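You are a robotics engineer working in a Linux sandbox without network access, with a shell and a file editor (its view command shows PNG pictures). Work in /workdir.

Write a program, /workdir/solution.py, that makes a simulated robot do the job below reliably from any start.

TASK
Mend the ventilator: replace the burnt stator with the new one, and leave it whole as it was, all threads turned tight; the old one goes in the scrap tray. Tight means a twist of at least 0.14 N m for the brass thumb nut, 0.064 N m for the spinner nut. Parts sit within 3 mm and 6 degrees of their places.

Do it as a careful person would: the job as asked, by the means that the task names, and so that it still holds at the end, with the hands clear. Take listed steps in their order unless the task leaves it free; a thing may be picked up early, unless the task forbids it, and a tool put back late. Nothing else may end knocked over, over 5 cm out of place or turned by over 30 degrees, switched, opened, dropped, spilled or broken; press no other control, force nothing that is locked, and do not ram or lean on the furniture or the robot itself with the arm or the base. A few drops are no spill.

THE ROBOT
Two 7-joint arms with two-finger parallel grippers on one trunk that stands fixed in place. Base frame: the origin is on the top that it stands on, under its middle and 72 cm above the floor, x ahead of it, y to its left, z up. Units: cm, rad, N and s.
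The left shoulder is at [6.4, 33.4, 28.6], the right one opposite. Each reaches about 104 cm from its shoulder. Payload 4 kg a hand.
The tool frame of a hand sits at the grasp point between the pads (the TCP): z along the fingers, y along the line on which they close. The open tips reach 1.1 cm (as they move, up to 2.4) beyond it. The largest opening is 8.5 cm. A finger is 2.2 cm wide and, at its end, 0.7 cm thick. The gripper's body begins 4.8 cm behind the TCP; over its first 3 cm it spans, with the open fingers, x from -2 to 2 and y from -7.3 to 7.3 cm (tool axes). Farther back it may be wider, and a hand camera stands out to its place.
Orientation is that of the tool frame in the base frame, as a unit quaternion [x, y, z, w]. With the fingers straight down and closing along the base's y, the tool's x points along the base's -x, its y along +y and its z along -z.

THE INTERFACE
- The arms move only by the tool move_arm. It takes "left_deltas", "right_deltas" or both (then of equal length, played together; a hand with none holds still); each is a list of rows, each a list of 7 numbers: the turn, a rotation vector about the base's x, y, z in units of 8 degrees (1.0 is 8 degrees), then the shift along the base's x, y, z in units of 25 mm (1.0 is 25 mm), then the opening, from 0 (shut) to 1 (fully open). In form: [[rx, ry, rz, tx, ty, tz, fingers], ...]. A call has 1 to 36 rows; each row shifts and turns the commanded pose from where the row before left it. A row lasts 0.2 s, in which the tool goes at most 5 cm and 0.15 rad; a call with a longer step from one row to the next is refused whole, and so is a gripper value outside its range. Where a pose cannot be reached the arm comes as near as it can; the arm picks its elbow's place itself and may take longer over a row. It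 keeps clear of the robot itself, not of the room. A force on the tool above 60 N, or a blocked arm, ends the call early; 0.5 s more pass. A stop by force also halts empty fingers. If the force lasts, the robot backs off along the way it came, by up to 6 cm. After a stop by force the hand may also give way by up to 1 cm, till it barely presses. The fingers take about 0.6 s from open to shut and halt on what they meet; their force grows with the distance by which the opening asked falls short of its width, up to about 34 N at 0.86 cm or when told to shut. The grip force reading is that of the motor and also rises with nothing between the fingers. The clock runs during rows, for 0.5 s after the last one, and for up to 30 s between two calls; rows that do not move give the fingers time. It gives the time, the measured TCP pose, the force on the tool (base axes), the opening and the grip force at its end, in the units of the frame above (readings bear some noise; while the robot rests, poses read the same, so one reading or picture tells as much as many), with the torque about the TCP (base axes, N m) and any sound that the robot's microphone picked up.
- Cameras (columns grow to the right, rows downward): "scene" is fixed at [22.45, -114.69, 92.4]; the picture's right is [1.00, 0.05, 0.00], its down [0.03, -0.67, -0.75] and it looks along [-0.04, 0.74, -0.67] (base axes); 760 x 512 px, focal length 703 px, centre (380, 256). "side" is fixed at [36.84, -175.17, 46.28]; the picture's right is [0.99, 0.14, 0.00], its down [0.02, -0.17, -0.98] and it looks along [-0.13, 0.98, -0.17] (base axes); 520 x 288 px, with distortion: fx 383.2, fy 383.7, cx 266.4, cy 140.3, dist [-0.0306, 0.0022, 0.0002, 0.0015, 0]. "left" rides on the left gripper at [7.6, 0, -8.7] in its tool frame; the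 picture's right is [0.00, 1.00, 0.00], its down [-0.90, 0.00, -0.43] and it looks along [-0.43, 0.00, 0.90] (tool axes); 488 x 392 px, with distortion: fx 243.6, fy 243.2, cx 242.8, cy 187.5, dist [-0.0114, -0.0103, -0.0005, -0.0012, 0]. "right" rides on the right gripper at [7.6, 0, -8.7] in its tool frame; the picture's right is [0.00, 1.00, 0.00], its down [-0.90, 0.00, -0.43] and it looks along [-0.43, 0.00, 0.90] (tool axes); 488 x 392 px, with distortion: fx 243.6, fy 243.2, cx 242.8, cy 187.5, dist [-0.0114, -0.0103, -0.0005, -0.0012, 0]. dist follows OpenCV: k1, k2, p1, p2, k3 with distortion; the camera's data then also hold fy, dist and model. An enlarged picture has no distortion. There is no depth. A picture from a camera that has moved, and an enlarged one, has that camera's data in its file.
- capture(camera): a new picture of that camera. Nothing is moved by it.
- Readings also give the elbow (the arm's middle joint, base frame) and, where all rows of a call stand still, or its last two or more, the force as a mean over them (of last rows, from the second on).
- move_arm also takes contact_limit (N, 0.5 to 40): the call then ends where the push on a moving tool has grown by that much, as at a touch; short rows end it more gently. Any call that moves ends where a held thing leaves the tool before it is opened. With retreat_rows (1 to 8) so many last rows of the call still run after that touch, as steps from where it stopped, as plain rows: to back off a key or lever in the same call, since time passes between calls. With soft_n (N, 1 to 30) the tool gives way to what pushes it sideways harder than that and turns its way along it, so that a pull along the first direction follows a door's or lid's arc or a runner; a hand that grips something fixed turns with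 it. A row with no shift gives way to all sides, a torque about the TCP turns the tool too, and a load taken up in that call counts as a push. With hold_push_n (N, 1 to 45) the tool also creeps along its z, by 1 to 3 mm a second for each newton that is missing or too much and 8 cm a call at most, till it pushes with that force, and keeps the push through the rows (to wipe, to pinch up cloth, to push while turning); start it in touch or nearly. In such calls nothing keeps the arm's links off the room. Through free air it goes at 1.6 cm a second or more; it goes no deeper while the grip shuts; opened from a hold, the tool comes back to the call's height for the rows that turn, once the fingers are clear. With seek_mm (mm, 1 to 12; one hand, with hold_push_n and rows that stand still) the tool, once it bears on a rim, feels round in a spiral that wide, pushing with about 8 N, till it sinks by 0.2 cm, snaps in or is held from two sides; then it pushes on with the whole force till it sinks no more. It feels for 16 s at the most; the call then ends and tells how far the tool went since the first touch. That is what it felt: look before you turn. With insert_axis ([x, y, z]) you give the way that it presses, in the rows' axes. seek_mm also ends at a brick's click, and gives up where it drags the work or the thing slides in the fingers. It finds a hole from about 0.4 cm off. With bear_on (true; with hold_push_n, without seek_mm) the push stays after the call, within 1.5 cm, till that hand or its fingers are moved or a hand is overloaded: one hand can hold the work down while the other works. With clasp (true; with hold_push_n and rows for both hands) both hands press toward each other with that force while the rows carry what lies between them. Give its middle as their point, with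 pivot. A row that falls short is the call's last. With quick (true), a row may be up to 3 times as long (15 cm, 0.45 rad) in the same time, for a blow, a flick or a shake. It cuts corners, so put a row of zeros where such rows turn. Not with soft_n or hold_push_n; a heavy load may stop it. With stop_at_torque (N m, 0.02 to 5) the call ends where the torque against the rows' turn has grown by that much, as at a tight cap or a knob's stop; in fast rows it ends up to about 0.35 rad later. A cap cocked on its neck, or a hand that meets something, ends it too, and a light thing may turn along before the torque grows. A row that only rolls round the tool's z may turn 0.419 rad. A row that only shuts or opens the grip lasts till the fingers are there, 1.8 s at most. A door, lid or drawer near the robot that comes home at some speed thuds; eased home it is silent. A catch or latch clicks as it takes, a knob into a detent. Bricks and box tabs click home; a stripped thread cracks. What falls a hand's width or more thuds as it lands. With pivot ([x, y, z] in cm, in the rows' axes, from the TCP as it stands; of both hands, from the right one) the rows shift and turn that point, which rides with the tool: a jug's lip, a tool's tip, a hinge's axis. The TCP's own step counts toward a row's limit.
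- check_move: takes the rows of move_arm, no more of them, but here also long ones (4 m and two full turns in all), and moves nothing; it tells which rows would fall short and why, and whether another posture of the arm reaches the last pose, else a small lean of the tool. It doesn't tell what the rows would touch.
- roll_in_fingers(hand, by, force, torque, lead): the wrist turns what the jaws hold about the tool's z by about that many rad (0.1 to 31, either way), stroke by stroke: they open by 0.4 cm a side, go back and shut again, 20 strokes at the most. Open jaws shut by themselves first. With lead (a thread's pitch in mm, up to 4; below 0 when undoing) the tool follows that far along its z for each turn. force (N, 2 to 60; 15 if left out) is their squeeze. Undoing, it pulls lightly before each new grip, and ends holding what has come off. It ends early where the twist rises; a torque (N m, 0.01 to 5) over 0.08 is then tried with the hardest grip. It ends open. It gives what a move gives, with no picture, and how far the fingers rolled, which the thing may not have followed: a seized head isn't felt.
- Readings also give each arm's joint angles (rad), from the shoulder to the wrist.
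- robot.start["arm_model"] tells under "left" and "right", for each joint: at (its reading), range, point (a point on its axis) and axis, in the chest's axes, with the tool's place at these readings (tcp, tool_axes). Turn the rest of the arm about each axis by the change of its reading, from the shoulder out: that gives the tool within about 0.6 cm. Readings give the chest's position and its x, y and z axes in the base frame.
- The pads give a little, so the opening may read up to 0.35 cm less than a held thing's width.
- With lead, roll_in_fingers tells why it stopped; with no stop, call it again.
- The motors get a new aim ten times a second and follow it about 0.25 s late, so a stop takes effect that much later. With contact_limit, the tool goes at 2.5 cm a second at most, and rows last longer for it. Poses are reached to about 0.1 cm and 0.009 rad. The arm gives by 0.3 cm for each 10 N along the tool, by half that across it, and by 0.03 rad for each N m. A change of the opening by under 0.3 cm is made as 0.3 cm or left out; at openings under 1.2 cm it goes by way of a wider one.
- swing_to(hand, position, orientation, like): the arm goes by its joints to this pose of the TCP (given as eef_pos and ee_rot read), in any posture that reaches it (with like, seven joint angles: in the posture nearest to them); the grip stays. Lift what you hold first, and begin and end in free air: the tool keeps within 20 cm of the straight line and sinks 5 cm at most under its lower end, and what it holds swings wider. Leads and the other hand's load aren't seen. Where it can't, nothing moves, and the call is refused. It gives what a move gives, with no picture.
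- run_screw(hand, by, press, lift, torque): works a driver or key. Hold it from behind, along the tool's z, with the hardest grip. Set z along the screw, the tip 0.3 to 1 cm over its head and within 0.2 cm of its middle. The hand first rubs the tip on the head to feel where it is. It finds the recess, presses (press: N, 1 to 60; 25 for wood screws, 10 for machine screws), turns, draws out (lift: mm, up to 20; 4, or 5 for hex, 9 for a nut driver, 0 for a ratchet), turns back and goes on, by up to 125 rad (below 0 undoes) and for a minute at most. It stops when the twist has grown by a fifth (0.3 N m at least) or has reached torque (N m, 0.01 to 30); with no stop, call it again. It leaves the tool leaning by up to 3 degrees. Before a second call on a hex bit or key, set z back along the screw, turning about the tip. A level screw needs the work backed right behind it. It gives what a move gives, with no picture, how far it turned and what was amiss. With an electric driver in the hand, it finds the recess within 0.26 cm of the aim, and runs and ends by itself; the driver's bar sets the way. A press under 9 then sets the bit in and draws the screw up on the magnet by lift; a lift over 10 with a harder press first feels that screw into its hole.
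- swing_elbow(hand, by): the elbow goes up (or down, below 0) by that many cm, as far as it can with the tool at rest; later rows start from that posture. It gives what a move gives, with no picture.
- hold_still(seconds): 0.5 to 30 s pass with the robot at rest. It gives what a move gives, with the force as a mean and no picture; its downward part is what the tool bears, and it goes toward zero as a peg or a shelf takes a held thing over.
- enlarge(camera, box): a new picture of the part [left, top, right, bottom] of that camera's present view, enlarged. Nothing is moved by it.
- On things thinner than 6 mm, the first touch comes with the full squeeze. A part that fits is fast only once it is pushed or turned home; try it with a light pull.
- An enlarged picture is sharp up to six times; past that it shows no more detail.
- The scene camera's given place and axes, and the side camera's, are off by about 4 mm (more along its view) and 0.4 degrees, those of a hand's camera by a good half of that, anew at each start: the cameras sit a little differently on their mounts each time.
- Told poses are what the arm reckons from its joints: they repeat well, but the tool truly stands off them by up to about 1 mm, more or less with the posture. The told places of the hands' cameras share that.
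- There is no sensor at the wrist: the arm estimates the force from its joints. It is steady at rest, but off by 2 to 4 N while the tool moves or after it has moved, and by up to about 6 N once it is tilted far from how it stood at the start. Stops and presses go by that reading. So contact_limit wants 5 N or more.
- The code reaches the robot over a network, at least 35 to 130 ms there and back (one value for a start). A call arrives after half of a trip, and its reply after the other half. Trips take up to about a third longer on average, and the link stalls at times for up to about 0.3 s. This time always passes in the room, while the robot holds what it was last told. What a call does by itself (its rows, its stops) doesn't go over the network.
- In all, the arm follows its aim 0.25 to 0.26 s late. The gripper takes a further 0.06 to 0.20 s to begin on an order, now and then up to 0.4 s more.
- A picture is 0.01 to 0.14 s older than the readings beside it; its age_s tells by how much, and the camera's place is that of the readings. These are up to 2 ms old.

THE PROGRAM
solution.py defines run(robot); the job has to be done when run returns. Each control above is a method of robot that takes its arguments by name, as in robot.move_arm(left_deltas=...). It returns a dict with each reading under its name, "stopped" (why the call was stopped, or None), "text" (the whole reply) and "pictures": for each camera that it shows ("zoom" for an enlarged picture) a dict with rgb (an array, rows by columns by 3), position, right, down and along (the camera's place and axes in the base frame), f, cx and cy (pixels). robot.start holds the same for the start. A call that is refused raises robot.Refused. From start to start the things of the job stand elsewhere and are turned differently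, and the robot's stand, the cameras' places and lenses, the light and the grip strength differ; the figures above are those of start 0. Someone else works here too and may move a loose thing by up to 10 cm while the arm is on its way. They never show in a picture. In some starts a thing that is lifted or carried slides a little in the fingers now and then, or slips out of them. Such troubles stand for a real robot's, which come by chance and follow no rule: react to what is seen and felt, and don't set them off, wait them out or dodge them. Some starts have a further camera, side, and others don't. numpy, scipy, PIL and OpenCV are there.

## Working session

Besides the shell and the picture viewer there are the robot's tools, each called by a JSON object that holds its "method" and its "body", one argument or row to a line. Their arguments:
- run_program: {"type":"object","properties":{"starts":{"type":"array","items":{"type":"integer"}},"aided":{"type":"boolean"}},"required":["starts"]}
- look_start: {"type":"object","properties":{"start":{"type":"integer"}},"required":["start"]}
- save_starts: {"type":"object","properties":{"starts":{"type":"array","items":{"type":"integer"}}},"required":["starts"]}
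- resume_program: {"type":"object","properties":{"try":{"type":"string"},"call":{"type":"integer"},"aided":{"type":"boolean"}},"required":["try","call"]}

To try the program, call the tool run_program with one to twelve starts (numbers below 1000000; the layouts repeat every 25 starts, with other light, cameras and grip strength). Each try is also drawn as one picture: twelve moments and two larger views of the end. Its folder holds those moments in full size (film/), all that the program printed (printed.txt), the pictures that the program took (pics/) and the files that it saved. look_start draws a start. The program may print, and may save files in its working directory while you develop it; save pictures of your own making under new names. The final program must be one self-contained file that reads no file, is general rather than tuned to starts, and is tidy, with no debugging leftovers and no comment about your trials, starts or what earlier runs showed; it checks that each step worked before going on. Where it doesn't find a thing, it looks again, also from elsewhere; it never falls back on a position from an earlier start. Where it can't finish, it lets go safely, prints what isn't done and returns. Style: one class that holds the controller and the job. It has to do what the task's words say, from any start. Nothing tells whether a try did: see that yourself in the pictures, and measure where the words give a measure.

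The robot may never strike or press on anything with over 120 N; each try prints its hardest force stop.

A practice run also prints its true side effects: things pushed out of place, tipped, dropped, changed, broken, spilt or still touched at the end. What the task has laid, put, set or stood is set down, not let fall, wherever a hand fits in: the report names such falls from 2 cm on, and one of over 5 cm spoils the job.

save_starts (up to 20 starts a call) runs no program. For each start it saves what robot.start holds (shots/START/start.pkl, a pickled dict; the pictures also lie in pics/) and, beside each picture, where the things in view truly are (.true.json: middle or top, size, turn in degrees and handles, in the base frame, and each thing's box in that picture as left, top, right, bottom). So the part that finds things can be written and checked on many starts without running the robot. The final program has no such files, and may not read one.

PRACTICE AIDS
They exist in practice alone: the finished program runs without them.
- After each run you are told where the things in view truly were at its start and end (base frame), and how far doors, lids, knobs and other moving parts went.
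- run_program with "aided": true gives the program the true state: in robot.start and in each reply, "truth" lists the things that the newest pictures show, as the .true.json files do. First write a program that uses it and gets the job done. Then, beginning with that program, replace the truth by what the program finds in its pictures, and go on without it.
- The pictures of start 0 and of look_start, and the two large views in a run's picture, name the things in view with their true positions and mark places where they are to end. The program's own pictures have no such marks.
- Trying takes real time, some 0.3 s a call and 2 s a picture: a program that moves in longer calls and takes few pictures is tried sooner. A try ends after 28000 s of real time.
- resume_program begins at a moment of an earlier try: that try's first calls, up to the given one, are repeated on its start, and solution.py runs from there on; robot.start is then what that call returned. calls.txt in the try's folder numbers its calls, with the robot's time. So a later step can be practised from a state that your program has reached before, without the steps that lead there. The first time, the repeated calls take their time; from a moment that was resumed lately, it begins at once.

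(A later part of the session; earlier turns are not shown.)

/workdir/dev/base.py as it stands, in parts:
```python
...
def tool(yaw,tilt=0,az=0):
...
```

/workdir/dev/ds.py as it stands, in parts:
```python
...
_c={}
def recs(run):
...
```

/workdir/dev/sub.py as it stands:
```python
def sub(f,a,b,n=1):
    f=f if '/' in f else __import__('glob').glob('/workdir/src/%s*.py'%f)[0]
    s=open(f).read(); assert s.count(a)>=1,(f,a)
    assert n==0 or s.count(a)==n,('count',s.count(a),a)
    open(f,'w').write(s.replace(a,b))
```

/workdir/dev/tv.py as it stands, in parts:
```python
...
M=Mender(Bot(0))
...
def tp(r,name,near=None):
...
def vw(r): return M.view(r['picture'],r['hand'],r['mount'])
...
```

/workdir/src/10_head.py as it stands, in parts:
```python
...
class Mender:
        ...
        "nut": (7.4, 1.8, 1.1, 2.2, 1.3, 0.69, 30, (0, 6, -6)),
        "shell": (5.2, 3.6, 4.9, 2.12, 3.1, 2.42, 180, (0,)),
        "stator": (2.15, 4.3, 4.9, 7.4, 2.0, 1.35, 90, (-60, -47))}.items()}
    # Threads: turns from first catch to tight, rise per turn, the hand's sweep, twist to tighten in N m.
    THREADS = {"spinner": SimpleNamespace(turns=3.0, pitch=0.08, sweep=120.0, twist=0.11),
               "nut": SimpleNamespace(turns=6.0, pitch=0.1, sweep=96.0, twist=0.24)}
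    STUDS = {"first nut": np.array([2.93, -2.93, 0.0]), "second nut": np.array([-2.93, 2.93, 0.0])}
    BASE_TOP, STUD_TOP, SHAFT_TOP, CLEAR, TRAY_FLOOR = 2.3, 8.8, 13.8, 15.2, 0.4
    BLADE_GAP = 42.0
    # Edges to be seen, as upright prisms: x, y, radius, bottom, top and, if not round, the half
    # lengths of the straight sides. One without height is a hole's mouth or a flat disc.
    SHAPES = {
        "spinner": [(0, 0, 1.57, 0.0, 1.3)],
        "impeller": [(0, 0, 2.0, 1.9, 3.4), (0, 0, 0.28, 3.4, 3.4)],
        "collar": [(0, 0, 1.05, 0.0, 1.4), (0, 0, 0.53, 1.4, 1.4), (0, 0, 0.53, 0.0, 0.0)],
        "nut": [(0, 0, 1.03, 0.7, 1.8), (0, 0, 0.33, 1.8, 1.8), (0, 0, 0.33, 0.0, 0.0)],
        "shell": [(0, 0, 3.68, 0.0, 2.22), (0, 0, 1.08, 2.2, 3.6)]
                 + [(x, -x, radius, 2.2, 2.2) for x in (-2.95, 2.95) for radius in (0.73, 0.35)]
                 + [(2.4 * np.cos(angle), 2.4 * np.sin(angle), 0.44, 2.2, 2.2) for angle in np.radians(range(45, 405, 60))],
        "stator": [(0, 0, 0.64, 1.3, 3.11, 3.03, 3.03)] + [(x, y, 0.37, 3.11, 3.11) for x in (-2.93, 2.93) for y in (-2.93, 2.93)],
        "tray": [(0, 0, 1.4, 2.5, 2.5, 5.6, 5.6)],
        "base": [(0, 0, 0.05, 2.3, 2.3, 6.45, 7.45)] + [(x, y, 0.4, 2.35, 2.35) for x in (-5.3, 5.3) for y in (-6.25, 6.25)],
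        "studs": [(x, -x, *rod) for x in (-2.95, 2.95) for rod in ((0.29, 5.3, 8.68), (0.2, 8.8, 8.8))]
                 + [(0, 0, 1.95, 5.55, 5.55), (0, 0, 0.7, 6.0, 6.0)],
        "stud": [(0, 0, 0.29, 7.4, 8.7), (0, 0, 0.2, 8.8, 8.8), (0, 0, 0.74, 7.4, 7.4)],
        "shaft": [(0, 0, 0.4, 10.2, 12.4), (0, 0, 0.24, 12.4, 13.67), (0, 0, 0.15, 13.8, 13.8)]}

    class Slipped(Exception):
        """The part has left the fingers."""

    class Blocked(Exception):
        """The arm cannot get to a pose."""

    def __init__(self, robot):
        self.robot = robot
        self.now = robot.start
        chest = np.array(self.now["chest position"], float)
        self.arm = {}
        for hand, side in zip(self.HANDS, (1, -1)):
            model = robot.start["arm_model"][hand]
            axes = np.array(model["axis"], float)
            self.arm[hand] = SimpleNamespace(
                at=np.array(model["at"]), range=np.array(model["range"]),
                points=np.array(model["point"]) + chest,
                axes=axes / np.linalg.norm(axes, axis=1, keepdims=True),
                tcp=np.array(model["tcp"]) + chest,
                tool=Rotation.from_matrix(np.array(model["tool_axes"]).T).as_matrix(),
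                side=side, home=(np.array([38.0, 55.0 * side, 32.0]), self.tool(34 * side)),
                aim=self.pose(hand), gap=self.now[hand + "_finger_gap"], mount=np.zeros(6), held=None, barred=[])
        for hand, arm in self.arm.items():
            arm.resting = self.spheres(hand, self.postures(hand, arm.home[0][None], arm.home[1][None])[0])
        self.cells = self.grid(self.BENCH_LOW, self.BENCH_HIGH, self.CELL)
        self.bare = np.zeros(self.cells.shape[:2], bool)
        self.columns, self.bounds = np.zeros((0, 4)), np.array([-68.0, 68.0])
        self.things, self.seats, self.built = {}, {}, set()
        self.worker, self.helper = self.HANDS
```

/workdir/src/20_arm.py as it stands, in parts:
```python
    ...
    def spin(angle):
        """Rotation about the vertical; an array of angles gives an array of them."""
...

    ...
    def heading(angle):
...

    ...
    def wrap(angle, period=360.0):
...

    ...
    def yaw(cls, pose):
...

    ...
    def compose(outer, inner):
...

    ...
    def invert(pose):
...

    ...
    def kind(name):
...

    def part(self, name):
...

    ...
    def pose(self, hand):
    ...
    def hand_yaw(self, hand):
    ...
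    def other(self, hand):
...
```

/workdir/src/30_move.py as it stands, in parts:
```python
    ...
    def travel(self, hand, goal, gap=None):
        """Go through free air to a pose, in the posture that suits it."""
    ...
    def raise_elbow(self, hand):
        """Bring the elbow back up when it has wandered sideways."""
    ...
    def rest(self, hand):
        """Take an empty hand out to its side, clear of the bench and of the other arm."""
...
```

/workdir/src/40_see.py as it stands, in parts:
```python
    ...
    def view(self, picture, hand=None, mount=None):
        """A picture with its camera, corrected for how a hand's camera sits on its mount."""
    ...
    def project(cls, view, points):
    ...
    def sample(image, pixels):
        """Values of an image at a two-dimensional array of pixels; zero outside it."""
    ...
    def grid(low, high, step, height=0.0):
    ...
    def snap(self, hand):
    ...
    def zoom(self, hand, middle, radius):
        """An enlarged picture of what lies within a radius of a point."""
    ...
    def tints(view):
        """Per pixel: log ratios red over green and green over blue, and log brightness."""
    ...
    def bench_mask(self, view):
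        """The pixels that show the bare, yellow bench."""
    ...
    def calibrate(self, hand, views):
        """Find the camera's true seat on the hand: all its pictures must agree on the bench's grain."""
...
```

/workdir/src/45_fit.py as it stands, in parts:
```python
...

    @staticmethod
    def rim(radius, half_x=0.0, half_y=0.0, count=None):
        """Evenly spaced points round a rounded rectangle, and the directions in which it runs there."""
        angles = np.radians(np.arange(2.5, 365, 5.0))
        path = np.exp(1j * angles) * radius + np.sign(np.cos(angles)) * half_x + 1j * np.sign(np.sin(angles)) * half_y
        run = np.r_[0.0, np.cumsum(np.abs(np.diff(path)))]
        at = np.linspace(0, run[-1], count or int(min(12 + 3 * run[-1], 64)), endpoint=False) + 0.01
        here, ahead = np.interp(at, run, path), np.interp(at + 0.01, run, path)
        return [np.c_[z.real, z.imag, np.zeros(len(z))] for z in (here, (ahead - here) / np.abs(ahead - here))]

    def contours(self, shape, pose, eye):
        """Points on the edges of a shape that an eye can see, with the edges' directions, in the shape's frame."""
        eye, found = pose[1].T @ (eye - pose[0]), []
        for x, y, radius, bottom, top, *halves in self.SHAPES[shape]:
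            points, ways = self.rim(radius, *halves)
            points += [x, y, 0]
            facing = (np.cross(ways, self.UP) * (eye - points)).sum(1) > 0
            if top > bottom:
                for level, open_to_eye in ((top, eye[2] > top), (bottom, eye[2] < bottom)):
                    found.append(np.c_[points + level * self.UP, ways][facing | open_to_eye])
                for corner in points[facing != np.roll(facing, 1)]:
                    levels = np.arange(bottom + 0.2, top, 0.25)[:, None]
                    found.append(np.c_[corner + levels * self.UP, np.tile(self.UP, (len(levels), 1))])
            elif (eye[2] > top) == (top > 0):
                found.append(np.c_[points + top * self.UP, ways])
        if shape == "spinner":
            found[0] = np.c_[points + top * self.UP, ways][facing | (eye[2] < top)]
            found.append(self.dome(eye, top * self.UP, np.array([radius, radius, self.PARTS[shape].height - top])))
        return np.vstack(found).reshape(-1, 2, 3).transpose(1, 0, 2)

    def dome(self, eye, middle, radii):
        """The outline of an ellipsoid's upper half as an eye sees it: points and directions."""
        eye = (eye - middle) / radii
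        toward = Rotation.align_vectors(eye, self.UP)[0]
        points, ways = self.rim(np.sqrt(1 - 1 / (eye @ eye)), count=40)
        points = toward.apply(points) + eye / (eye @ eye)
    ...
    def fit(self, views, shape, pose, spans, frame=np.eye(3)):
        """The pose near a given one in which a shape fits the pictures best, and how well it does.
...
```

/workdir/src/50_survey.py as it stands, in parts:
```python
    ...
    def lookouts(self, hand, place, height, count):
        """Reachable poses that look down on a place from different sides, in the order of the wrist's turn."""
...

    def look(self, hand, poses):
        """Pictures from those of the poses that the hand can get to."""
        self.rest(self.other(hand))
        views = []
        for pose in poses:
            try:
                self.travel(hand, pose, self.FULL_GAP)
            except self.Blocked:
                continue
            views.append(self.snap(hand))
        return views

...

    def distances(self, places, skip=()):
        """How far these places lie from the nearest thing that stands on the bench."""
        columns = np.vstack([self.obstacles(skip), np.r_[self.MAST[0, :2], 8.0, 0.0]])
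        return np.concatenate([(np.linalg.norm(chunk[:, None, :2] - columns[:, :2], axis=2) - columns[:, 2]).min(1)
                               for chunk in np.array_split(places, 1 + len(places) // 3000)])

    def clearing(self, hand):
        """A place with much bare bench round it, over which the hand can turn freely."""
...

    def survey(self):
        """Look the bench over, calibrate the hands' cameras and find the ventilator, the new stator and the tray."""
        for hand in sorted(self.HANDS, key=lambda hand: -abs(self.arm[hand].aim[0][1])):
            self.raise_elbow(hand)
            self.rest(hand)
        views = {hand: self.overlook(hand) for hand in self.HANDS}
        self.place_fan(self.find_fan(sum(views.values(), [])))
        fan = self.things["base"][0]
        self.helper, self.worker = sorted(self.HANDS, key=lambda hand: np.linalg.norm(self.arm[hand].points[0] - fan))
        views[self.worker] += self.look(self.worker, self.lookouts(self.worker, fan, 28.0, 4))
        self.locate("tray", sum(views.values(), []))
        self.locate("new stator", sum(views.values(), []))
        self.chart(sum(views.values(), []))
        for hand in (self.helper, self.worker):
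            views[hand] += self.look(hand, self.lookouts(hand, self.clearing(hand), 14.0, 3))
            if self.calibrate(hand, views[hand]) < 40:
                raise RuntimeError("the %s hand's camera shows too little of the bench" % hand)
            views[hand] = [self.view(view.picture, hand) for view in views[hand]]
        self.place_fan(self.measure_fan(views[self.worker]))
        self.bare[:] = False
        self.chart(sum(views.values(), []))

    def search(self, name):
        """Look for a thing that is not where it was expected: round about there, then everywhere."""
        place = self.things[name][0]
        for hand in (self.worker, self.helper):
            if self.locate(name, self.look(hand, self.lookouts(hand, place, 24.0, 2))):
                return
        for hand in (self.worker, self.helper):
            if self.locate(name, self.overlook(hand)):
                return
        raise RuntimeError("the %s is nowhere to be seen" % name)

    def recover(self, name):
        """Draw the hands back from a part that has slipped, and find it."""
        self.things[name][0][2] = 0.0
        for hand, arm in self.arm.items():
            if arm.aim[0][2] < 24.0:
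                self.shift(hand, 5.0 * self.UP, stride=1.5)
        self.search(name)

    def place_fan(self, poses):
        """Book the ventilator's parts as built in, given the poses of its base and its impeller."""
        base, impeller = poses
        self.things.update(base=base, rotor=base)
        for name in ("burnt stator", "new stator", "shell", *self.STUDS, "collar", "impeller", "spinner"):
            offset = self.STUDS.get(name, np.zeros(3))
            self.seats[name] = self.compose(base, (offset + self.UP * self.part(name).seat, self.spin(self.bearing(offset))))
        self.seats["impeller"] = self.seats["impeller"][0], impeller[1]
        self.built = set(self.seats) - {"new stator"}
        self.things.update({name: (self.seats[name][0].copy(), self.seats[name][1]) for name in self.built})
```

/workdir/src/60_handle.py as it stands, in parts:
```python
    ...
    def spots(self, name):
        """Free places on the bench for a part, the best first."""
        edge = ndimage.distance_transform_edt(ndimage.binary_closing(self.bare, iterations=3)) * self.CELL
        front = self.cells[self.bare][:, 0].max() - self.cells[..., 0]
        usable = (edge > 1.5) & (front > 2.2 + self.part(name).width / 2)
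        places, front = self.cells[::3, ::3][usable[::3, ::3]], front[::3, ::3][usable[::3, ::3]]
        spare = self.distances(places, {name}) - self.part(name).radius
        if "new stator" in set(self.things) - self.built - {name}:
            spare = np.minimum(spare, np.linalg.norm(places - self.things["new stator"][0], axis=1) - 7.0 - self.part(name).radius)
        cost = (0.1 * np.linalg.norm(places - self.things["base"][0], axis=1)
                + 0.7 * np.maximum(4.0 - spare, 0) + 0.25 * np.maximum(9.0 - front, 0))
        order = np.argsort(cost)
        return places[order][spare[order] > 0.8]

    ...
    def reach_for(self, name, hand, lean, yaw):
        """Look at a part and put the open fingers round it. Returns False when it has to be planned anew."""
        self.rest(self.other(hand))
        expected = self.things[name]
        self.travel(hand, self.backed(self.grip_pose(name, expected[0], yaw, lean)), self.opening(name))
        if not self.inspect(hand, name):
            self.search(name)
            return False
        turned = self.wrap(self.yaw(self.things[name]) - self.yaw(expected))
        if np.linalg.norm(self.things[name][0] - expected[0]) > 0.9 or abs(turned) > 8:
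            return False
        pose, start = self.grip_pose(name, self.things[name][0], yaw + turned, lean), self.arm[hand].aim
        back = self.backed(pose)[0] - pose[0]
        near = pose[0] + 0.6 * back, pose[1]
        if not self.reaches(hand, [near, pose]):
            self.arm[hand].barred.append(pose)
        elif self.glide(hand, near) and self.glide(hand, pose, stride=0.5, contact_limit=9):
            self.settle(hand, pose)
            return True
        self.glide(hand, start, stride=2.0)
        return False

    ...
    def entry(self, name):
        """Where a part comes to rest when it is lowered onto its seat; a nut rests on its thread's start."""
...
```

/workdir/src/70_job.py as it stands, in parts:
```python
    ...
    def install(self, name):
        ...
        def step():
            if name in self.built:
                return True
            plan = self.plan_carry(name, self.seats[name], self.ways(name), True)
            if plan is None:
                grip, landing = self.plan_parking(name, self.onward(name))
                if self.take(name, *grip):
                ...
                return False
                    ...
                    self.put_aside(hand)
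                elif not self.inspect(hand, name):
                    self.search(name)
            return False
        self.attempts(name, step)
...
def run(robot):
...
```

View /workdir/pics/m.png

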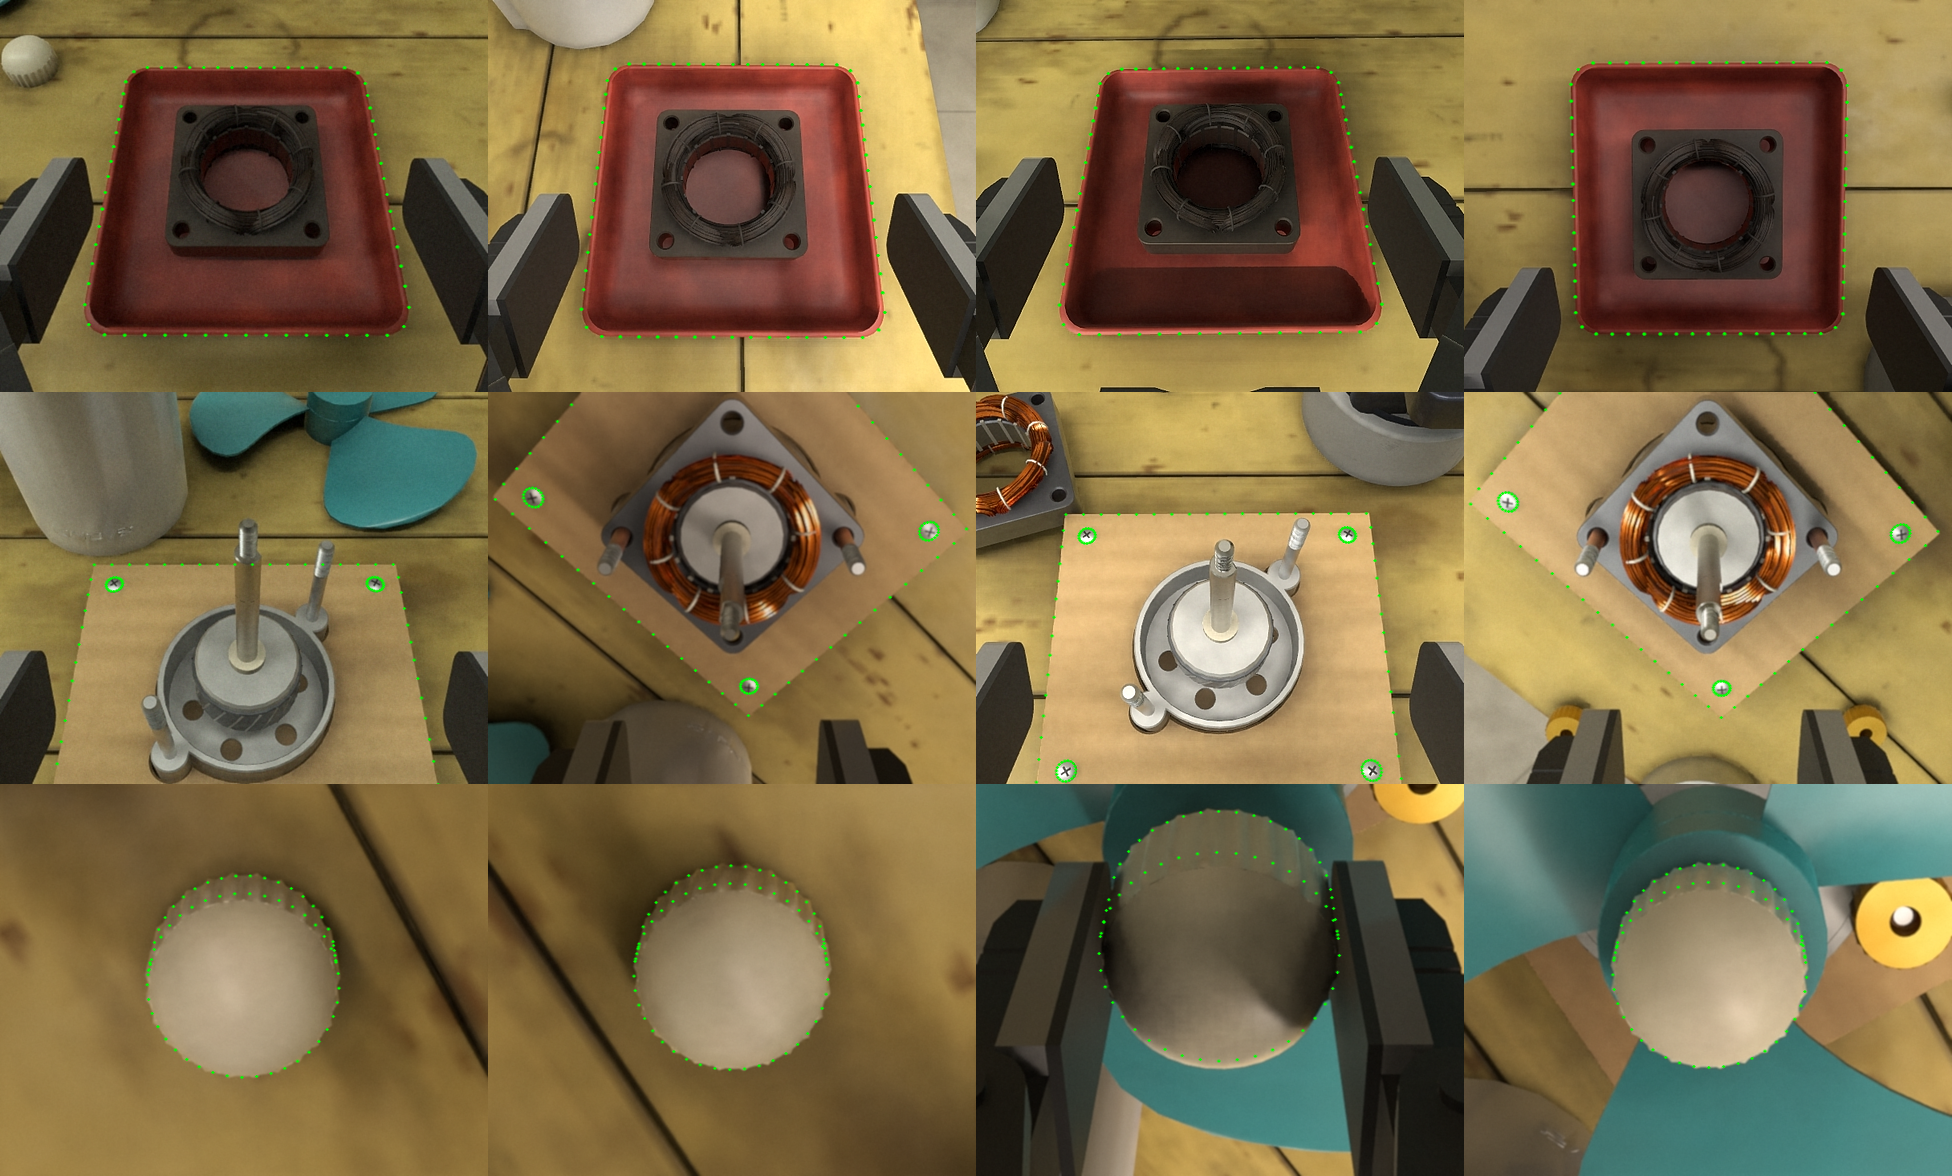

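```bash
cd /workdir/dev && python3 - <<'E'
from sub import sub
s=open('/workdir/src/45_fit.py').read()
a=s.index('        if shape == "spinner":'); b=s.index('    @staticmethod\n    def slopes')
s=s[:a]+'''        if shape == "spinner":
            middle, radius = self.DOME[0] * self.UP, self.DOME[1]
            found[0] = found[0][((found[0][:, :3] - middle) * (eye - found[0][:, :3])).sum(1) > 0]
            toward = Rotation.align_vectors(eye - middle, self.UP)[0]
            points, ways = self.rim(radius)
            points = middle + toward.apply(points + self.UP * radius ** 2 / np.linalg.norm(eye - middle))
            found.append(np.c_[points, toward.apply(ways)][points[:, 2] > top])
        return np.vstack(found).reshape(-1, 2, 3).transpose(1, 0, 2)

'''+s[b:]
open('/workdir/src/45_fit.py','w').write(s)
sub('45','def rim(radius, half_x=0.0, half_y=0.0, count=None):','def rim(radius, half_x=0.0, half_y=0.0):')
sub('45','count or int(min(12 + 3 * run[-1], 64))','int(min(12 + 3 * run[-1], 64))')
sub('10','''        "tray": [(0, 0, 1.4, 2.5, 2.5, 5.6, 5.6)],
        "base": [(0, 0, 0.05, 2.3, 2.3, 6.45, 7.45)] + [(x, y, 0.4, 2.35, 2.35) for x in (-5.3, 5.3) for y in (-6.25, 6.25)],''','''        "tray": [(0, 0, 1.2, 2.53, 2.53, 5.76, 5.76)],
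        "base": [(0, 0, 0.05, 0.0, 2.3, 6.45, 7.47), (0, 0, 1.57, 13.8, 15.1), (0, 0, 2.0, 13.8, 13.8)]
                + [(x, y, 0.4, 2.35, 2.35) for x in (-5.32, 5.32) for y in (-6.33, 6.33)],''')
sub('10','''(0, 0, 0.15, 13.8, 13.8)]}
''','''(0, 0, 0.15, 13.8, 13.8)]}
    DOME = (0.6, 1.72)  # the spinner's cap: height of its sphere's middle, and radius
    # Colours, as differences from the bench's tints with their leeway; dark or bright; the ring on
    # the thing that has the colour (radii, height); the radius from which it no longer shows.
    PAINTS = {kind: SimpleNamespace(**dict(zip(("tint", "leeway", "shade", "ring", "level", "beyond"), row))) for kind, row in {
        "spinner": ((-0.09, -0.39), (0.09, 0.14), 1, (0.0, 1.4), 1.3, 2.3),
        "impeller": ((-0.85, -0.53), (0.55, 0.3), 0, (0.0, 8.0), 1.3, 11.0),
        "collar": ((-0.11, -0.47), (0.12, 0.19), -1, (0.0, 1.0), 0.9, 1.7),
        "nut": ((0.11, 0.5), (0.14, 0.32), 0, (0.0, 1.0), 1.3, 1.7),
        "shell": ((-0.12, -0.48), (0.09, 0.14), 1, (0.0, 3.5), 2.0, 5.2),
        "burnt stator": ((-0.03, -0.42), (0.15, 0.19), -1, (2.4, 3.6), 3.2, 5.6),
        "new stator": ((0.62, 0.35), (0.4, 0.5), 0, (2.3, 3.1), 3.9, 4.0),
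        "tray": ((0.7, -0.5), (0.4, 0.3), 0, (0.0, 7.0), 1.6, 10.5)}.items()}
''')
sub('10','mount=np.zeros(6), held=None, barred=[])','mount=np.zeros(6), held=None, barred=[],\n                tint=np.array([0.14, 0.56]))')
E
cat > ../src/47_find.py <<'E'
    # ------------------------------------------------------------------ recognising things

    def paint(self, name):
        return self.PAINTS.get(name) or self.PAINTS[self.kind(name)]

    def coloured(self, view, name):
        """The pixels that have a thing's colour."""
        paint, (red, yellow, light) = self.paint(name), self.tints(view)
        fits = (np.abs(np.dstack([red, yellow]) - self.arm[view.hand].tint - paint.tint) < paint.leeway).all(2)
        return (fits & (paint.shade * (light - 4.55) >= -0.1)).astype(np.float32)

    def share(self, view, name, pose):
        """How much of a thing at this pose shows its colour."""
        paint = self.paint(name)
        points = [self.heading(angle) * radius + self.UP * paint.level
                  for angle in range(0, 360, 15) for radius in np.linspace(*paint.ring, 5)[1:]]
        return self.sample(self.coloured(view, name), self.project(view, [pose[0] + points @ pose[1].T])).mean()

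    def blobs(self, view, name, height=0.0):
        """Places at a height where the picture has a thing's colour in its size, with a rating, the best first."""
        paint = self.paint(name)
        step = paint.beyond / 12
        places = self.grid(self.BENCH_LOW, self.BENCH_HIGH, step, height + paint.level)
        shown = self.sample(self.coloured(view, name), self.project(view, places))
        radii = np.hypot(*np.mgrid[-16:17, -16:17]) * step
        on, off = (radii >= paint.ring[0]) & (radii <= paint.ring[1]), np.abs(radii / step - 14) < 2
        rating = cv2.filter2D(shown, -1, on / on.sum() - off / off.sum())
        rating[np.linalg.norm(places - view.eye, axis=2) > 1.7 * (view.eye[2] - height)] = 0.0
        peaks = (rating > 0.22) & (rating == ndimage.maximum_filter(rating, 19))
        return sorted(zip(rating[peaks], (places[peaks] - self.UP * paint.level).tolist()), reverse=True)

    def blade_yaw(self, views, place, near):
        """The impeller's yaw, as the one of its three likenesses that is nearest to a given yaw."""
        angles = np.arange(0, 360, 2.0)
        rings = [[place + radius * self.heading(angle) + 1.2 * self.UP for angle in angles] for radius in (4, 5, 6, 7)]
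        teal = sum(self.sample(self.coloured(view, "impeller"), self.project(view, rings)).sum(0) for view in views)
        gap = np.degrees(np.angle(-teal @ np.exp(3j * np.radians(angles)))) / 3
        return near + self.wrap(gap - self.BLADE_GAP - near, 120)

E
cat > t8.py <<'E'
from tv import *
for k in (0,1,3,9):
    R=recs(k); V=[vw(r) for r in R[:18]]
    for h in M.HANDS:
        M.arm[h].tint=np.median([[np.median(t[M.bench_mask(v)>0]) for t in M.tints(v)[:2]] for v in V if v.hand==h],0)
    T={n:next(p for p in (tp(r,n) for r in R) if p) for n in('impeller','new stator','tray')}
    print(k,{n:(p[0].round(1).tolist(),round(M.yaw(p))) for n,p in T.items()})
    for n,z in(('impeller',10.4),('new stator',0),('tray',0)):
        B=sorted([(q,i,p) for i,v in enumerate(V[:12]) for q,p in M.blobs(v,n,z)],reverse=True)
        print('  ',n,' '.join('%.2f(v%d %.1f)'%(q,i,np.linalg.norm(p-T[n][0])) for q,i,p in B[:16]))
    g=(T['impeller'][0]*[1,1,0]+[.7,-.5,0],np.eye(3)); t0=time.time()
    W=[M.view(r['picture'],r['hand'],R[30]['mount']) for r in R[8:12]]
    p,q=M.fit(W,'base',g,(1.5,1.5,0,90)); print('   base',(p[0]-T['impeller'][0]).round(2),round(M.yaw(p),1),round(q,2),round(time.time()-t0,1),'blades',M.blade_yaw(W,p[0]+[0,0,10.4],0).round(1))
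    print('   ',[(round(M.blade_yaw([vw(r)],tp(r,'impeller')[0],0)-M.yaw(tp(r,'impeller')),1)) for r in R if r['fn']=='inspect' and r['name']=='impeller'])
E
python3 t8.py
```

```text
0 {'impeller': ([19.2, -25.0, 10.4], 0), 'new stator': ([6.7, -45.2, 0.0], 81), 'tray': ([20.7, 4.0, 0.0], -180)}
   impeller 0.60(v3 1.5) 0.58(v6 0.6) 0.58(v10 0.6) 0.57(v9 1.5) 0.57(v8 0.8) 0.57(v8 0.7) 0.56(v11 0.8) 0.56(v11 0.7) 0.56(v7 2.1) 0.53(v5 1.8) 0.44(v4 2.6)
   new stator 0.60(v2 82.2) 0.56(v5 0.3) 0.54(v3 0.9) 0.52(v6 0.3) 0.39(v4 0.2) 0.39(v9 0.6) 0.26(v8 0.7) 0.25(v1 48.0) 0.24(v11 0.6) 0.23(v5 46.4)
   tray 0.99(v10 1.1) 0.99(v6 0.3) 0.99(v7 1.0) 0.99(v5 0.3) 0.99(v2 1.1) 0.98(v3 1.1) 0.98(v3 0.3) 0.93(v1 0.3) 0.81(v9 1.7)
   base [  0.07   0.03 -10.4 ] -0.1 0.33 0.6 blades -5.8
    [np.float64(-5.7), np.float64(-5.2), np.float64(-5.3), np.float64(-5.8)]
1 {'impeller': ([14.2, -10.0, 10.4], 0), 'new stator': ([5.0, -21.4, 0.0], 17), 'tray': ([15.7, 19.0, 0.0], -180)}
   impeller 0.62(v6 0.8) 0.60(v7 1.1) 0.60(v3 0.2) 0.59(v9 0.2) 0.58(v2 1.1) 0.57(v10 0.2) 0.57(v8 0.2) 0.55(v11 0.2) 0.22(v5 1.8)
   new stator 0.72(v5 0.3) 0.59(v11 0.3) 0.59(v9 0.3) 0.55(v6 0.3) 0.55(v3 0.3) 0.47(v8 0.3) 0.41(v10 0.4) 0.29(v5 35.7) 0.26(v5 33.5) 0.24(v5 29.7)
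   tray 0.99(v9 0.2) 0.99(v7 0.7) 0.98(v2 0.2) 0.97(v3 0.2) 0.91(v1 1.0) 0.89(v6 1.6) 0.82(v10 0.7) 0.67(v0 2.8) 0.30(v5 6.2)
   base [  0.03  -0.09 -10.4 ] -0.1 0.34 0.7 blades -5.8
    [np.float64(-5.5), np.float64(-5.9), np.float64(-6.0), np.float64(-6.0)]
3 {'impeller': ([19.2, 25.0, 10.4], 0), 'new stator': ([1.8, 12.5, 0.0], 76), 'tray': ([20.7, 54.0, 0.0], -180)}
   impeller 0.61(v2 0.3) 0.60(v7 0.3) 0.59(v9 1.0) 0.59(v9 0.3) 0.59(v10 1.1) 0.58(v11 0.3) 0.58(v8 0.3) 0.55(v1 1.9) 0.32(v0 3.0) 0.31(v3 2.4) 0.31(v3 2.6) 0.31(v3 3.3) 0.31(v3 3.5) 0.31(v3 4.3) 0.31(v3 4.4)
   new stator 0.91(v6 50.4) 0.69(v9 0.5) 0.68(v1 0.5) 0.65(v2 0.3) 0.63(v3 0.3) 0.63(v6 0.9) 0.63(v10 0.5) 0.54(v7 0.8) 0.41(v5 51.3) 0.41(v8 0.2)
   tray 1.00(v9 1.3) 0.99(v8 1.0) 0.99(v8 1.3) 0.99(v0 0.1) 0.99(v1 1.0) 0.99(v1 0.1) 0.99(v1 1.3) 0.99(v1 0.8) 0.98(v2 1.0) 0.85(v11 0.9)
   base [-2.00e-02 -1.00e-02 -1.04e+01] 0.2 0.34 0.7 blades -5.4
    [np.float64(-5.0), np.float64(-5.2)]
9 {'impeller': ([9.2, -15.0, 10.4], 0), 'new stator': ([-6.2, -40.8, 0.0], 37), 'tray': ([10.7, 14.0, 0.0], -180)}
   impeller 0.59(v9 0.6) 0.58(v10 0.4) 0.57(v8 0.9) 0.57(v3 1.3) 0.57(v3 1.2) 0.57(v11 0.9) 0.57(v6 1.2) 0.57(v7 1.9) 0.41(v2 3.5) 0.35(v5 2.3)
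   new stator 0.88(v8 0.5) 0.68(v5 0.6) 0.33(v5 51.6) 0.23(v5 46.9)
   tray 0.99(v6 0.4) 0.99(v3 0.9) 0.99(v3 0.4) 0.99(v2 0.9) 0.99(v2 0.9) 0.99(v7 0.5) 0.79(v9 2.3) 0.75(v1 2.1) 0.64(v5 3.5) 0.53(v10 1.5)
   base [  0.06  -0.06 -10.4 ] -0.4 0.36 0.7 blades -5.9
    [np.float64(-5.7), np.float64(-5.6), np.float64(-5.6), np.float64(-5.6)]
```

```bash
cd /workdir/dev && python3 - <<'E'
from sub import sub
s=open('/workdir/src/10_head.py').read()
a=s.index("    # Colours, as differences"); b=s.index("    class Slipped")
s=s[:a]+'''    # tint and leeway: colour, as the difference from the bench's; shade: dark or bright; ring and level: where
    # on the thing that colour shows; beyond: the radius from which it no longer does; field: the radius
    # of a close look; sure: the least agreement with its edges that counts as seeing it.
    LOOKS = {kind: SimpleNamespace(**dict(zip(
        ("tint", "leeway", "shade", "ring", "level", "beyond", "field", "sure"), row))) for kind, row in {
        "spinner": ((-0.09, -0.39), (0.09, 0.14), 1, (0.0, 1.4), 1.3, 2.3, 3.2, 0.26),
        "impeller": ((-0.85, -0.53), (0.55, 0.3), 0, (0.0, 8.0), 1.3, 11.0, 4.4, 0.38),
        "collar": ((-0.11, -0.47), (0.12, 0.19), -1, (0.5, 1.0), 1.2, 1.7, 2.7, 0.4),
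        "nut": ((0.11, 0.5), (0.14, 0.32), 0, (0.3, 1.0), 1.6, 1.7, 2.7, 0.36),
        "shell": ((-0.12, -0.48), (0.09, 0.14), 1, (0.0, 3.5), 2.0, 5.2, 6.4, 0.38),
        "burnt stator": ((-0.03, -0.42), (0.15, 0.19), -1, (2.4, 3.6), 3.2, 5.6, 6.4, 0.34),
        "new stator": ((0.62, 0.35), (0.4, 0.5), 0, (2.3, 3.1), 3.9, 4.0, 6.4, 0.34),
        "tray": ((0.7, -0.5), (0.4, 0.3), 0, (0.0, 7.0), 1.6, 10.5, 12.0, 0.25)}.items()}

'''+s[b:]
s=s.replace("    BLADE_GAP = 42.0\n","    BLADE_GAP, KEY_PLAY = 42.0, 19.0\n")
open('/workdir/src/10_head.py','w').write(s)
E
cat > ../src/47_find.py <<'E'
    # ------------------------------------------------------------------ recognising things

    def looks(self, name):
        return self.LOOKS.get(name) or self.LOOKS[self.kind(name)]

    def coloured(self, view, name):
        """The pixels that have a thing's colour."""
        looks, (red, yellow, light) = self.looks(name), self.tints(view)
        fits = (np.abs(np.dstack([red, yellow]) - self.arm[view.hand].tint - looks.tint) < looks.leeway).all(2)
        return (fits & (looks.shade * (light - 4.55) >= -0.15)).astype(np.float32)

    def share(self, view, name, pose):
        """How much of a thing at this pose shows its colour."""
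        looks = self.looks(name)
        points = [self.heading(angle) * radius + self.UP * looks.level
                  for angle in range(0, 360, 15) for radius in np.linspace(*looks.ring, 5)[1:]]
        return self.sample(self.coloured(view, name), self.project(view, [pose[0] + points @ pose[1].T])).mean()

    def blobs(self, view, name, height=0.0):
        """Places at a height where the picture has a thing's colour in its size, with a rating, the best first."""
        looks = self.looks(name)
        step = looks.beyond / 12
        places = self.grid(self.BENCH_LOW, self.BENCH_HIGH, step, height + looks.level)
        shown = self.sample(self.coloured(view, name), self.project(view, places))
        radii = np.hypot(*np.mgrid[-16:17, -16:17]) * step
        on, off = (radii >= looks.ring[0]) & (radii <= looks.ring[1]), np.abs(radii / step - 14) < 2
        rating = cv2.filter2D(shown, -1, on / on.sum() - off / off.sum())
        rating = cv2.GaussianBlur(rating, (0, 0), 1.5)
        rating[np.linalg.norm(places - view.eye, axis=2) > 1.7 * (view.eye[2] - height)] = 0.0
        peaks = (rating > 0.2) & (rating == ndimage.maximum_filter(rating, 19))
        return sorted(zip(rating[peaks], (places[peaks] - self.UP * looks.level).tolist()), reverse=True)

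    def blade_yaw(self, views, place, near):
        """The impeller's yaw, as the one of its three likenesses that is nearest to a given yaw."""
        angles = np.arange(0, 360, 2.0)
        rings = [[place + radius * self.heading(angle) + 1.2 * self.UP for angle in angles] for radius in (4, 5, 6, 7)]
        teal = sum(self.sample(self.coloured(view, "impeller"), self.project(view, rings)).sum(0) for view in views)
        blade = np.degrees(np.angle(teal @ np.exp(3j * np.radians(angles)))) / 3
        return near + self.wrap(blade - 96.4 - near, 120)

    def tray_view(self, view):
        """The picture reduced to tray and bench, so that nothing in front of them adds an edge."""
        red = self.coloured(view, "tray")
        nearest = ndimage.distance_transform_edt(red + self.bench_mask(view) == 0, return_indices=True)[1]
        return self.view(dict(view.picture, rgb=np.dstack([50 + 100 * red[tuple(nearest)]] * 3)), view.hand)

    def recognise(self, view, name, pose, reach, twist):
        """The pose of a thing that a close look shows near the given one, or None."""
        kind = self.kind(name)
        spans = (reach, reach, 0, twist if kind in ("stator", "shell", "tray") else 0)
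        found, agreement = self.fit([self.tray_view(view) if kind == "tray" else view], kind, pose, spans)
        sure = self.looks(name).sure
        if agreement > sure and (self.share(view, name, found) > 0.15 or name in self.built and agreement > 1.25 * sure):
            return found
        return None

    def inspect(self, hand, name, pose=None):
        """Take a close look at a thing where it is booked, or roughly at a pose, and book it. Returns whether it is there."""
        looks, rough = self.looks(name), pose is not None
        pose = pose or self.things[name]
        view = self.zoom(hand, pose[0] + self.UP * (3.0 if name == "impeller" else looks.level), looks.field)
        twist = (90 if name == "shell" else 45) if rough else 10
        found = self.recognise(view, name, pose, min(0.4 * looks.field + 0.2, 3.0), twist)
        if found is None:
            return False
        if name == "impeller":
            found = found[0], self.spin(self.blade_yaw([self.snap(hand)], found[0], self.yaw(pose)))
        self.things[name] = found
        self.built.discard(name)
        if name in self.seats and np.linalg.norm(found[0] - self.entry(name)) < 0.9:
            self.built.add(name)
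        return True

    def support(self, place):
        """The height of the surface at a place: the base's top, the tray's floor or the bench."""
        for name, halves, height in (("base", (6.5, 7.5), self.BASE_TOP), ("tray", (6.2, 6.2), self.TRAY_FLOOR)):
            if name in self.things and (np.abs((place - self.things[name][0]) @ self.things[name][1])[:2] < halves).all():
                return height
        return 0.0

    def sight(self, view, name):
        """Take a close look at whatever may be a thing in the picture just taken. Returns whether it is found."""
        guesses = []
        for height in (0.0,) if name == "tray" else (0.0, self.TRAY_FLOOR, self.BASE_TOP):
            guesses += [(rating, np.array(place)) for rating, place in self.blobs(view, name, height)
                        if name == "tray" or self.support(np.array(place)) == height]
        others = [pose[0] for other, pose in self.things.items() if other != name and self.kind(other) == self.kind(name)]
        guesses = [place for _, place in sorted(guesses, key=lambda guess: -guess[0])
                   if self.on_bench(place) and all(np.linalg.norm(place - other) > 1.5 for other in others)]
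        turn = self.things[name][1] if name in self.things else np.eye(3)
        return any(self.inspect(view.hand, name, (place, turn)) for place in guesses[:4])

    def inspect_held(self, hand):
        """See how the part sits in the fingers. Returns whether it is still held as it was taken."""
        held = self.arm[hand].held
        kind, looks, pose = self.kind(held.name), self.looks(held.name), self.compose(self.pose(hand), held.pose)
        view = self.zoom(hand, pose[0] + self.UP * 0.7 * self.part(held.name).height, looks.field - 0.5)
        frame, twist = self.spin(self.hand_yaw(hand)), 4 if kind in ("stator", "shell") else 0
        found, agreement = self.fit([view], kind, pose, (0.9, 0.15, 0.9, twist, 12), frame)
        if agreement < looks.sure:
            return False
        sunk, tilt = pose[0][2] - found[0][2], np.degrees(Rotation.from_matrix(found[1] @ pose[1].T).as_rotvec() @ frame[:, 1])
        if abs(sunk) < 0.3 and abs(tilt) < (3.0 if kind != "spinner" else 7.0):
            found, tilt = self.fit([view], kind, pose, (0.9, 0.15, 0, twist), frame)[0], 0.0
        held.pose = self.compose(self.invert(self.pose(hand)), found)
        return sunk < 0.6 and abs(tilt) < 4.0

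    def inspect_seat(self, hand, name):
        """Measure the studs or the shaft that a part is to go on."""
        kind, (place, turn) = self.kind(name), self.seats[name]
        shape, height, field = {"stator": ("studs", 7.0, 6.4), "shell": ("studs", 7.0, 6.4), "nut": ("stud", 8.5, 2.2),
                                "spinner": ("impeller", 13.8, 3.0)}.get(kind, ("shaft", 13.0, 2.2))
        view = self.zoom(hand, np.r_[place[:2], height], field)
        pose = np.r_[place[:2], self.part("impeller").seat if shape == "impeller" else 0.0], turn
        found, agreement = self.fit([view], shape, pose, (0.5, 0.5, 0, 4 if shape == "studs" else 0))
        if agreement > 0.3:
            self.seats[name] = np.r_[found[0][:2], place[2]], found[1]

E
python3 - <<'E'
s=open('/workdir/src/50_survey.py').read()
a=s.index('    def look(self'); b=s.index('    def distances')
s=s[:a]+'''    def tour(self, hand, poses):
        """Go to those of the poses that the hand can get to, and give a picture at each."""
        self.rest(self.other(hand))
        for pose in poses:
            try:
                self.travel(hand, pose, self.FULL_GAP)
            except self.Blocked:
                continue
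            yield self.snap(hand)

    def overlooks(self, hand):
        """Poses that together show this hand's half of the bench."""
        side = self.arm[hand].side
        return [(np.array([x, y * side, 36.0]), self.tool(yaw * side, lean))
                for x, y, yaw, lean in ((24, 52, 75, -20), (34, 42, 20, 0), (26, 16, -25, 0), (22, -8, -50, -15))]

    def chart(self, views):
        """Note the bare bench; whatever else stands on it and is not known becomes an obstacle."""
        bare = np.zeros_like(self.bare)
        for view in views:
            close = np.linalg.norm(self.cells - view.eye, axis=2) < 2.0 * view.eye[2]
            bare |= close & (self.sample(self.bench_mask(view), self.project(view, self.cells)) > 0.99)
        pieces = ndimage.label(ndimage.binary_opening(bare, iterations=2))[0]
        self.bare = pieces == np.argmax(np.bincount(pieces[pieces > 0], minlength=2))
        self.columns = np.zeros((0, 4))
        self.bounds = np.percentile(self.cells[self.bare][:, 1], (0.5, 99.5)) + [-25.0, 25.0]
        self.front = np.percentile(np.where(self.bare, self.cells[..., 0], -99).max(0), 70)
        known = self.distances(self.cells.reshape(-1, 3)).reshape(self.bare.shape) < 2.0
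        bench = ndimage.binary_closing(self.bare | known, iterations=2) | self.bare
        depth = ndimage.distance_transform_edt(~bench) * self.CELL
        behind = np.maximum.accumulate(self.bare[::-1], axis=0)[::-1]
        solid = (behind & (depth > 0.9) & (depth < 12))[::5, ::5]
        self.columns = np.c_[self.cells[::5, ::5][solid][:, :2], np.full(solid.sum(), 1.8),
                             np.minimum(30.0, 4.0 + 2.5 * depth[::5, ::5][solid])]

    def on_bench(self, place):
        return place[0] < self.front + 1.0

'''+s[b:]
a=s.index('    def survey(self'); b=s.index('    def recover')
s=s[:a]+'''    def survey(self):
        """Look the bench over, calibrate the hands' cameras and find the ventilator, the new stator and the tray."""
        for hand in sorted(self.HANDS, key=lambda hand: -abs(self.arm[hand].aim[0][1])):
            self.raise_elbow(hand)
            self.rest(hand)
        views = []

        def gather(hand, poses):
            for view in self.tour(hand, poses):
                views.append(view)
                bench = [np.dstack(self.tints(own)[:2])[self.bench_mask(own) > 0] for own in views if own.hand == hand]
                self.arm[hand].tint = np.median(np.vstack(bench + [self.arm[hand].tint]), axis=0)
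                for name in {"tray", "new stator"} - set(self.things):
                    self.sight(view, name)

        for hand in self.HANDS:
            gather(hand, self.overlooks(hand))
        fans = [blob for view in views for blob in self.blobs(view, "impeller", self.part("impeller").seat)]
        if not fans:
            raise RuntimeError("the ventilator is nowhere to be seen")
        fan = np.array(max(fans)[1]) * [1, 1, 0]
        self.place_fan((fan, np.eye(3)), 0.0)
        self.helper, self.worker = sorted(self.HANDS, key=lambda hand: np.linalg.norm(self.arm[hand].points[0] - fan))
        first = len(views)
        gather(self.worker, self.lookouts(self.worker, fan, 28.0, 4))
        close = slice(first, len(views))
        self.chart(views)
        for hand in (self.helper, self.worker):
            gather(hand, self.lookouts(hand, self.clearing(hand), 14.0, 3))
            if self.calibrate(hand, [view for view in views if view.hand == hand]) < 40:
                raise RuntimeError("the %s hand's camera shows too little of the bench" % hand)
        views = [self.view(view.picture, view.hand) for view in views]
        base, agreement = self.fit(views[close] or views, "base", (fan, np.eye(3)), (2.5, 2.5, 0, 90))
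        if agreement < 0.18:
            raise RuntimeError("the ventilator's base cannot be made out")
        self.place_fan(base, self.blade_yaw(views[close] or views, base[0] + self.UP * self.part("impeller").seat, 0.0))
        for name in {"tray", "new stator"} - set(self.things):
            self.search(name)
        self.chart(views)

    def search(self, name):
        """Look for a thing: round about where it was expected, then all over the bench."""
        expected = self.things[name][0] if name in self.things else self.things["base"][0]
        places = self.cells[20::40, 10::40][self.bare[20::40, 10::40]]
        places = places[np.argsort(np.linalg.norm(places - expected, axis=1))]
        for place in [expected, *places]:
            for hand in sorted(self.HANDS, key=lambda hand: np.linalg.norm(self.arm[hand].points[0] - place) < 22.0
                               or self.arm[hand].side * place[1] < -25.0):
                poses = self.lookouts(hand, place, 22.0, 3 if place is expected else 2)
                if any(self.sight(view, name) for view in self.tour(hand, poses)):
                    return
                if poses and place is not expected:
                    break
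        raise RuntimeError("the %s is nowhere to be seen" % name)

    def find(self, hand, name):
        """Make sure of a thing's pose, from where the hand is if it can. Returns whether the thing was as booked."""
        if self.inspect(hand, name):
            return True
        if not self.sight(self.snap(hand), name):
            self.search(name)
        return False

'''+s[b:]
s=s.replace('''    def place_fan(self, poses):
        """Book the ventilator's parts as built in, given the poses of its base and its impeller."""
        base, impeller = poses
''','''    def place_fan(self, base, blades):
        """Book the ventilator's parts as built in, given the pose of its base and the yaw of its blades."""
''').replace('self.seats["impeller"][0], impeller[1]','self.seats["impeller"][0], self.spin(blades)')
open('/workdir/src/50_survey.py','w').write(s)
from sub import sub
sub('10','self.columns, self.bounds = np.zeros((0, 4)), np.array([-68.0, 68.0])','self.columns, self.bounds, self.front = np.zeros((0, 4)), np.array([-68.0, 68.0]), self.BENCH_HIGH[0]')
sub('60','front = self.cells[self.bare][:, 0].max() - self.cells[..., 0]','front = self.front - self.cells[..., 0]')
sub('60','''        if not self.inspect(hand, name):
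            self.search(name)
            return False
''','''        if not self.find(hand, name):
            return False
''')
sub('60','''                if not self.inspect(hand, name):
                    self.search(name)
                return
''','''                self.find(hand, name)
                return
''')
sub('70','''                elif not self.inspect(hand, name):
                    self.search(name)
''','''                else:
                    self.find(hand, name)
''')
E
cat > t9.py <<'E'
from tv import *
import collections
pos=collections.defaultdict(list); neg=collections.defaultdict(list); rng=np.random.default_rng(1)
for k in (0,1,3,9):
    R=recs(k); V=[vw(r) for r in R[:18]]
    for h in M.HANDS: M.arm[h].tint=np.median(np.vstack([np.dstack(M.tints(v)[:2])[M.bench_mask(v)>0] for v in V if v.hand==h]),0)
    for r in R:
        if r['fn'] in('snap','held') or (k==3 and r['i']>46) or (r['fn']=='inspect' and r['name']=='impeller') or r['held']: continue
        v=vw(r); n=r['name']; kind=M.kind(n)
        def tr(name,g):
            kd=M.kind(name); L=M.looks(name); re=min(0.4*L.field+0.2,3.0)
            p,q=M.fit([M.tray_view(v) if kd=='tray' else v],kd,g,(re,re,0,10 if kd in('stator','shell','tray') else 0)); return q,M.share(v,name,p),p
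        if r['fn']=='seat':
            q,sh,p=tr(n,(M.entry(n) if 0 else r['seats'][n][0],r['seats'][n][1])); neg[kind+' seat'].append((q,sh)); continue
        t=tp(r,n,r['things'][n][0])
        if t is None: continue
        q,sh,p=tr(n,(t[0]+np.r_[rng.uniform(-.8,.8,2),0],t[1])); pos[n if kind=='stator' else kind].append((q,sh,np.linalg.norm(p[0]-t[0])))
        if t[0][2]<1 and kind in('nut','collar','spinner','impeller'):
            for o in('nut','collar','spinner'):
                if o!=kind: neg[o+' other'].append(tr(o,t)[:2])
for n,a in pos.items(): print(n,len(a),'min',np.min(a,0).round(2),'med',np.median(a,0).round(2),'max',np.max(a,0).round(2))
for n,a in neg.items(): print('NEG',n,len(a),'max',np.max(a,0).round(2),'min',np.min(a,0).round(2))
E
python3 t9.py
```

```text
spinner 20 min [0.37 0.99 0.01] med [0.44 1.   0.04] max [0.47 1.   0.12]
impeller 14 min [0.62 0.3  0.01] med [0.67 0.37 0.07] max [0.75 0.38 0.13]
collar 14 min [0.59 0.89 0.03] med [0.68 0.97 0.06] max [0.78 1.   0.13]
nut 42 min [0.43 0.97 0.01] med [0.56 1.   0.06] max [0.69 1.   0.12]
shell 14 min [0.58 0.88 0.01] med [0.66 0.93 0.07] max [0.72 0.95 0.13]
burnt stator 10 min [0.51 0.96 0.02] med [0.65 0.99 0.09] max [0.71 1.   0.15]
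tray 4 min [0.5  0.49 0.28] med [0.73 0.52 0.38] max [0.75 0.61 0.44]
new stator 9 min [0.56 0.8  0.02] med [0.64 0.83 0.07] max [0.69 0.92 0.15]
NEG nut other 21 max [0.57 0.  ] min [0.17 0.  ]
NEG collar other 28 max [0.43 0.  ] min [0.17 0.  ]
NEG spinner other 28 max [0.28 0.13] min [0.18 0.  ]
NEG stator seat 4 max [0.21 0.  ] min [0.17 0.  ]
NEG shell seat 3 max [0.21 0.56] min [0.19 0.44]
NEG nut seat 6 max [0.26 0.  ] min [0.18 0.  ]
NEG collar seat 3 max [0.38 0.04] min [0.28 0.02]
NEG impeller seat 3 max [0.21 0.  ] min [0.19 0.  ]
NEG spinner seat 3 max [0.25 0.03] min [0.23 0.  ]
```

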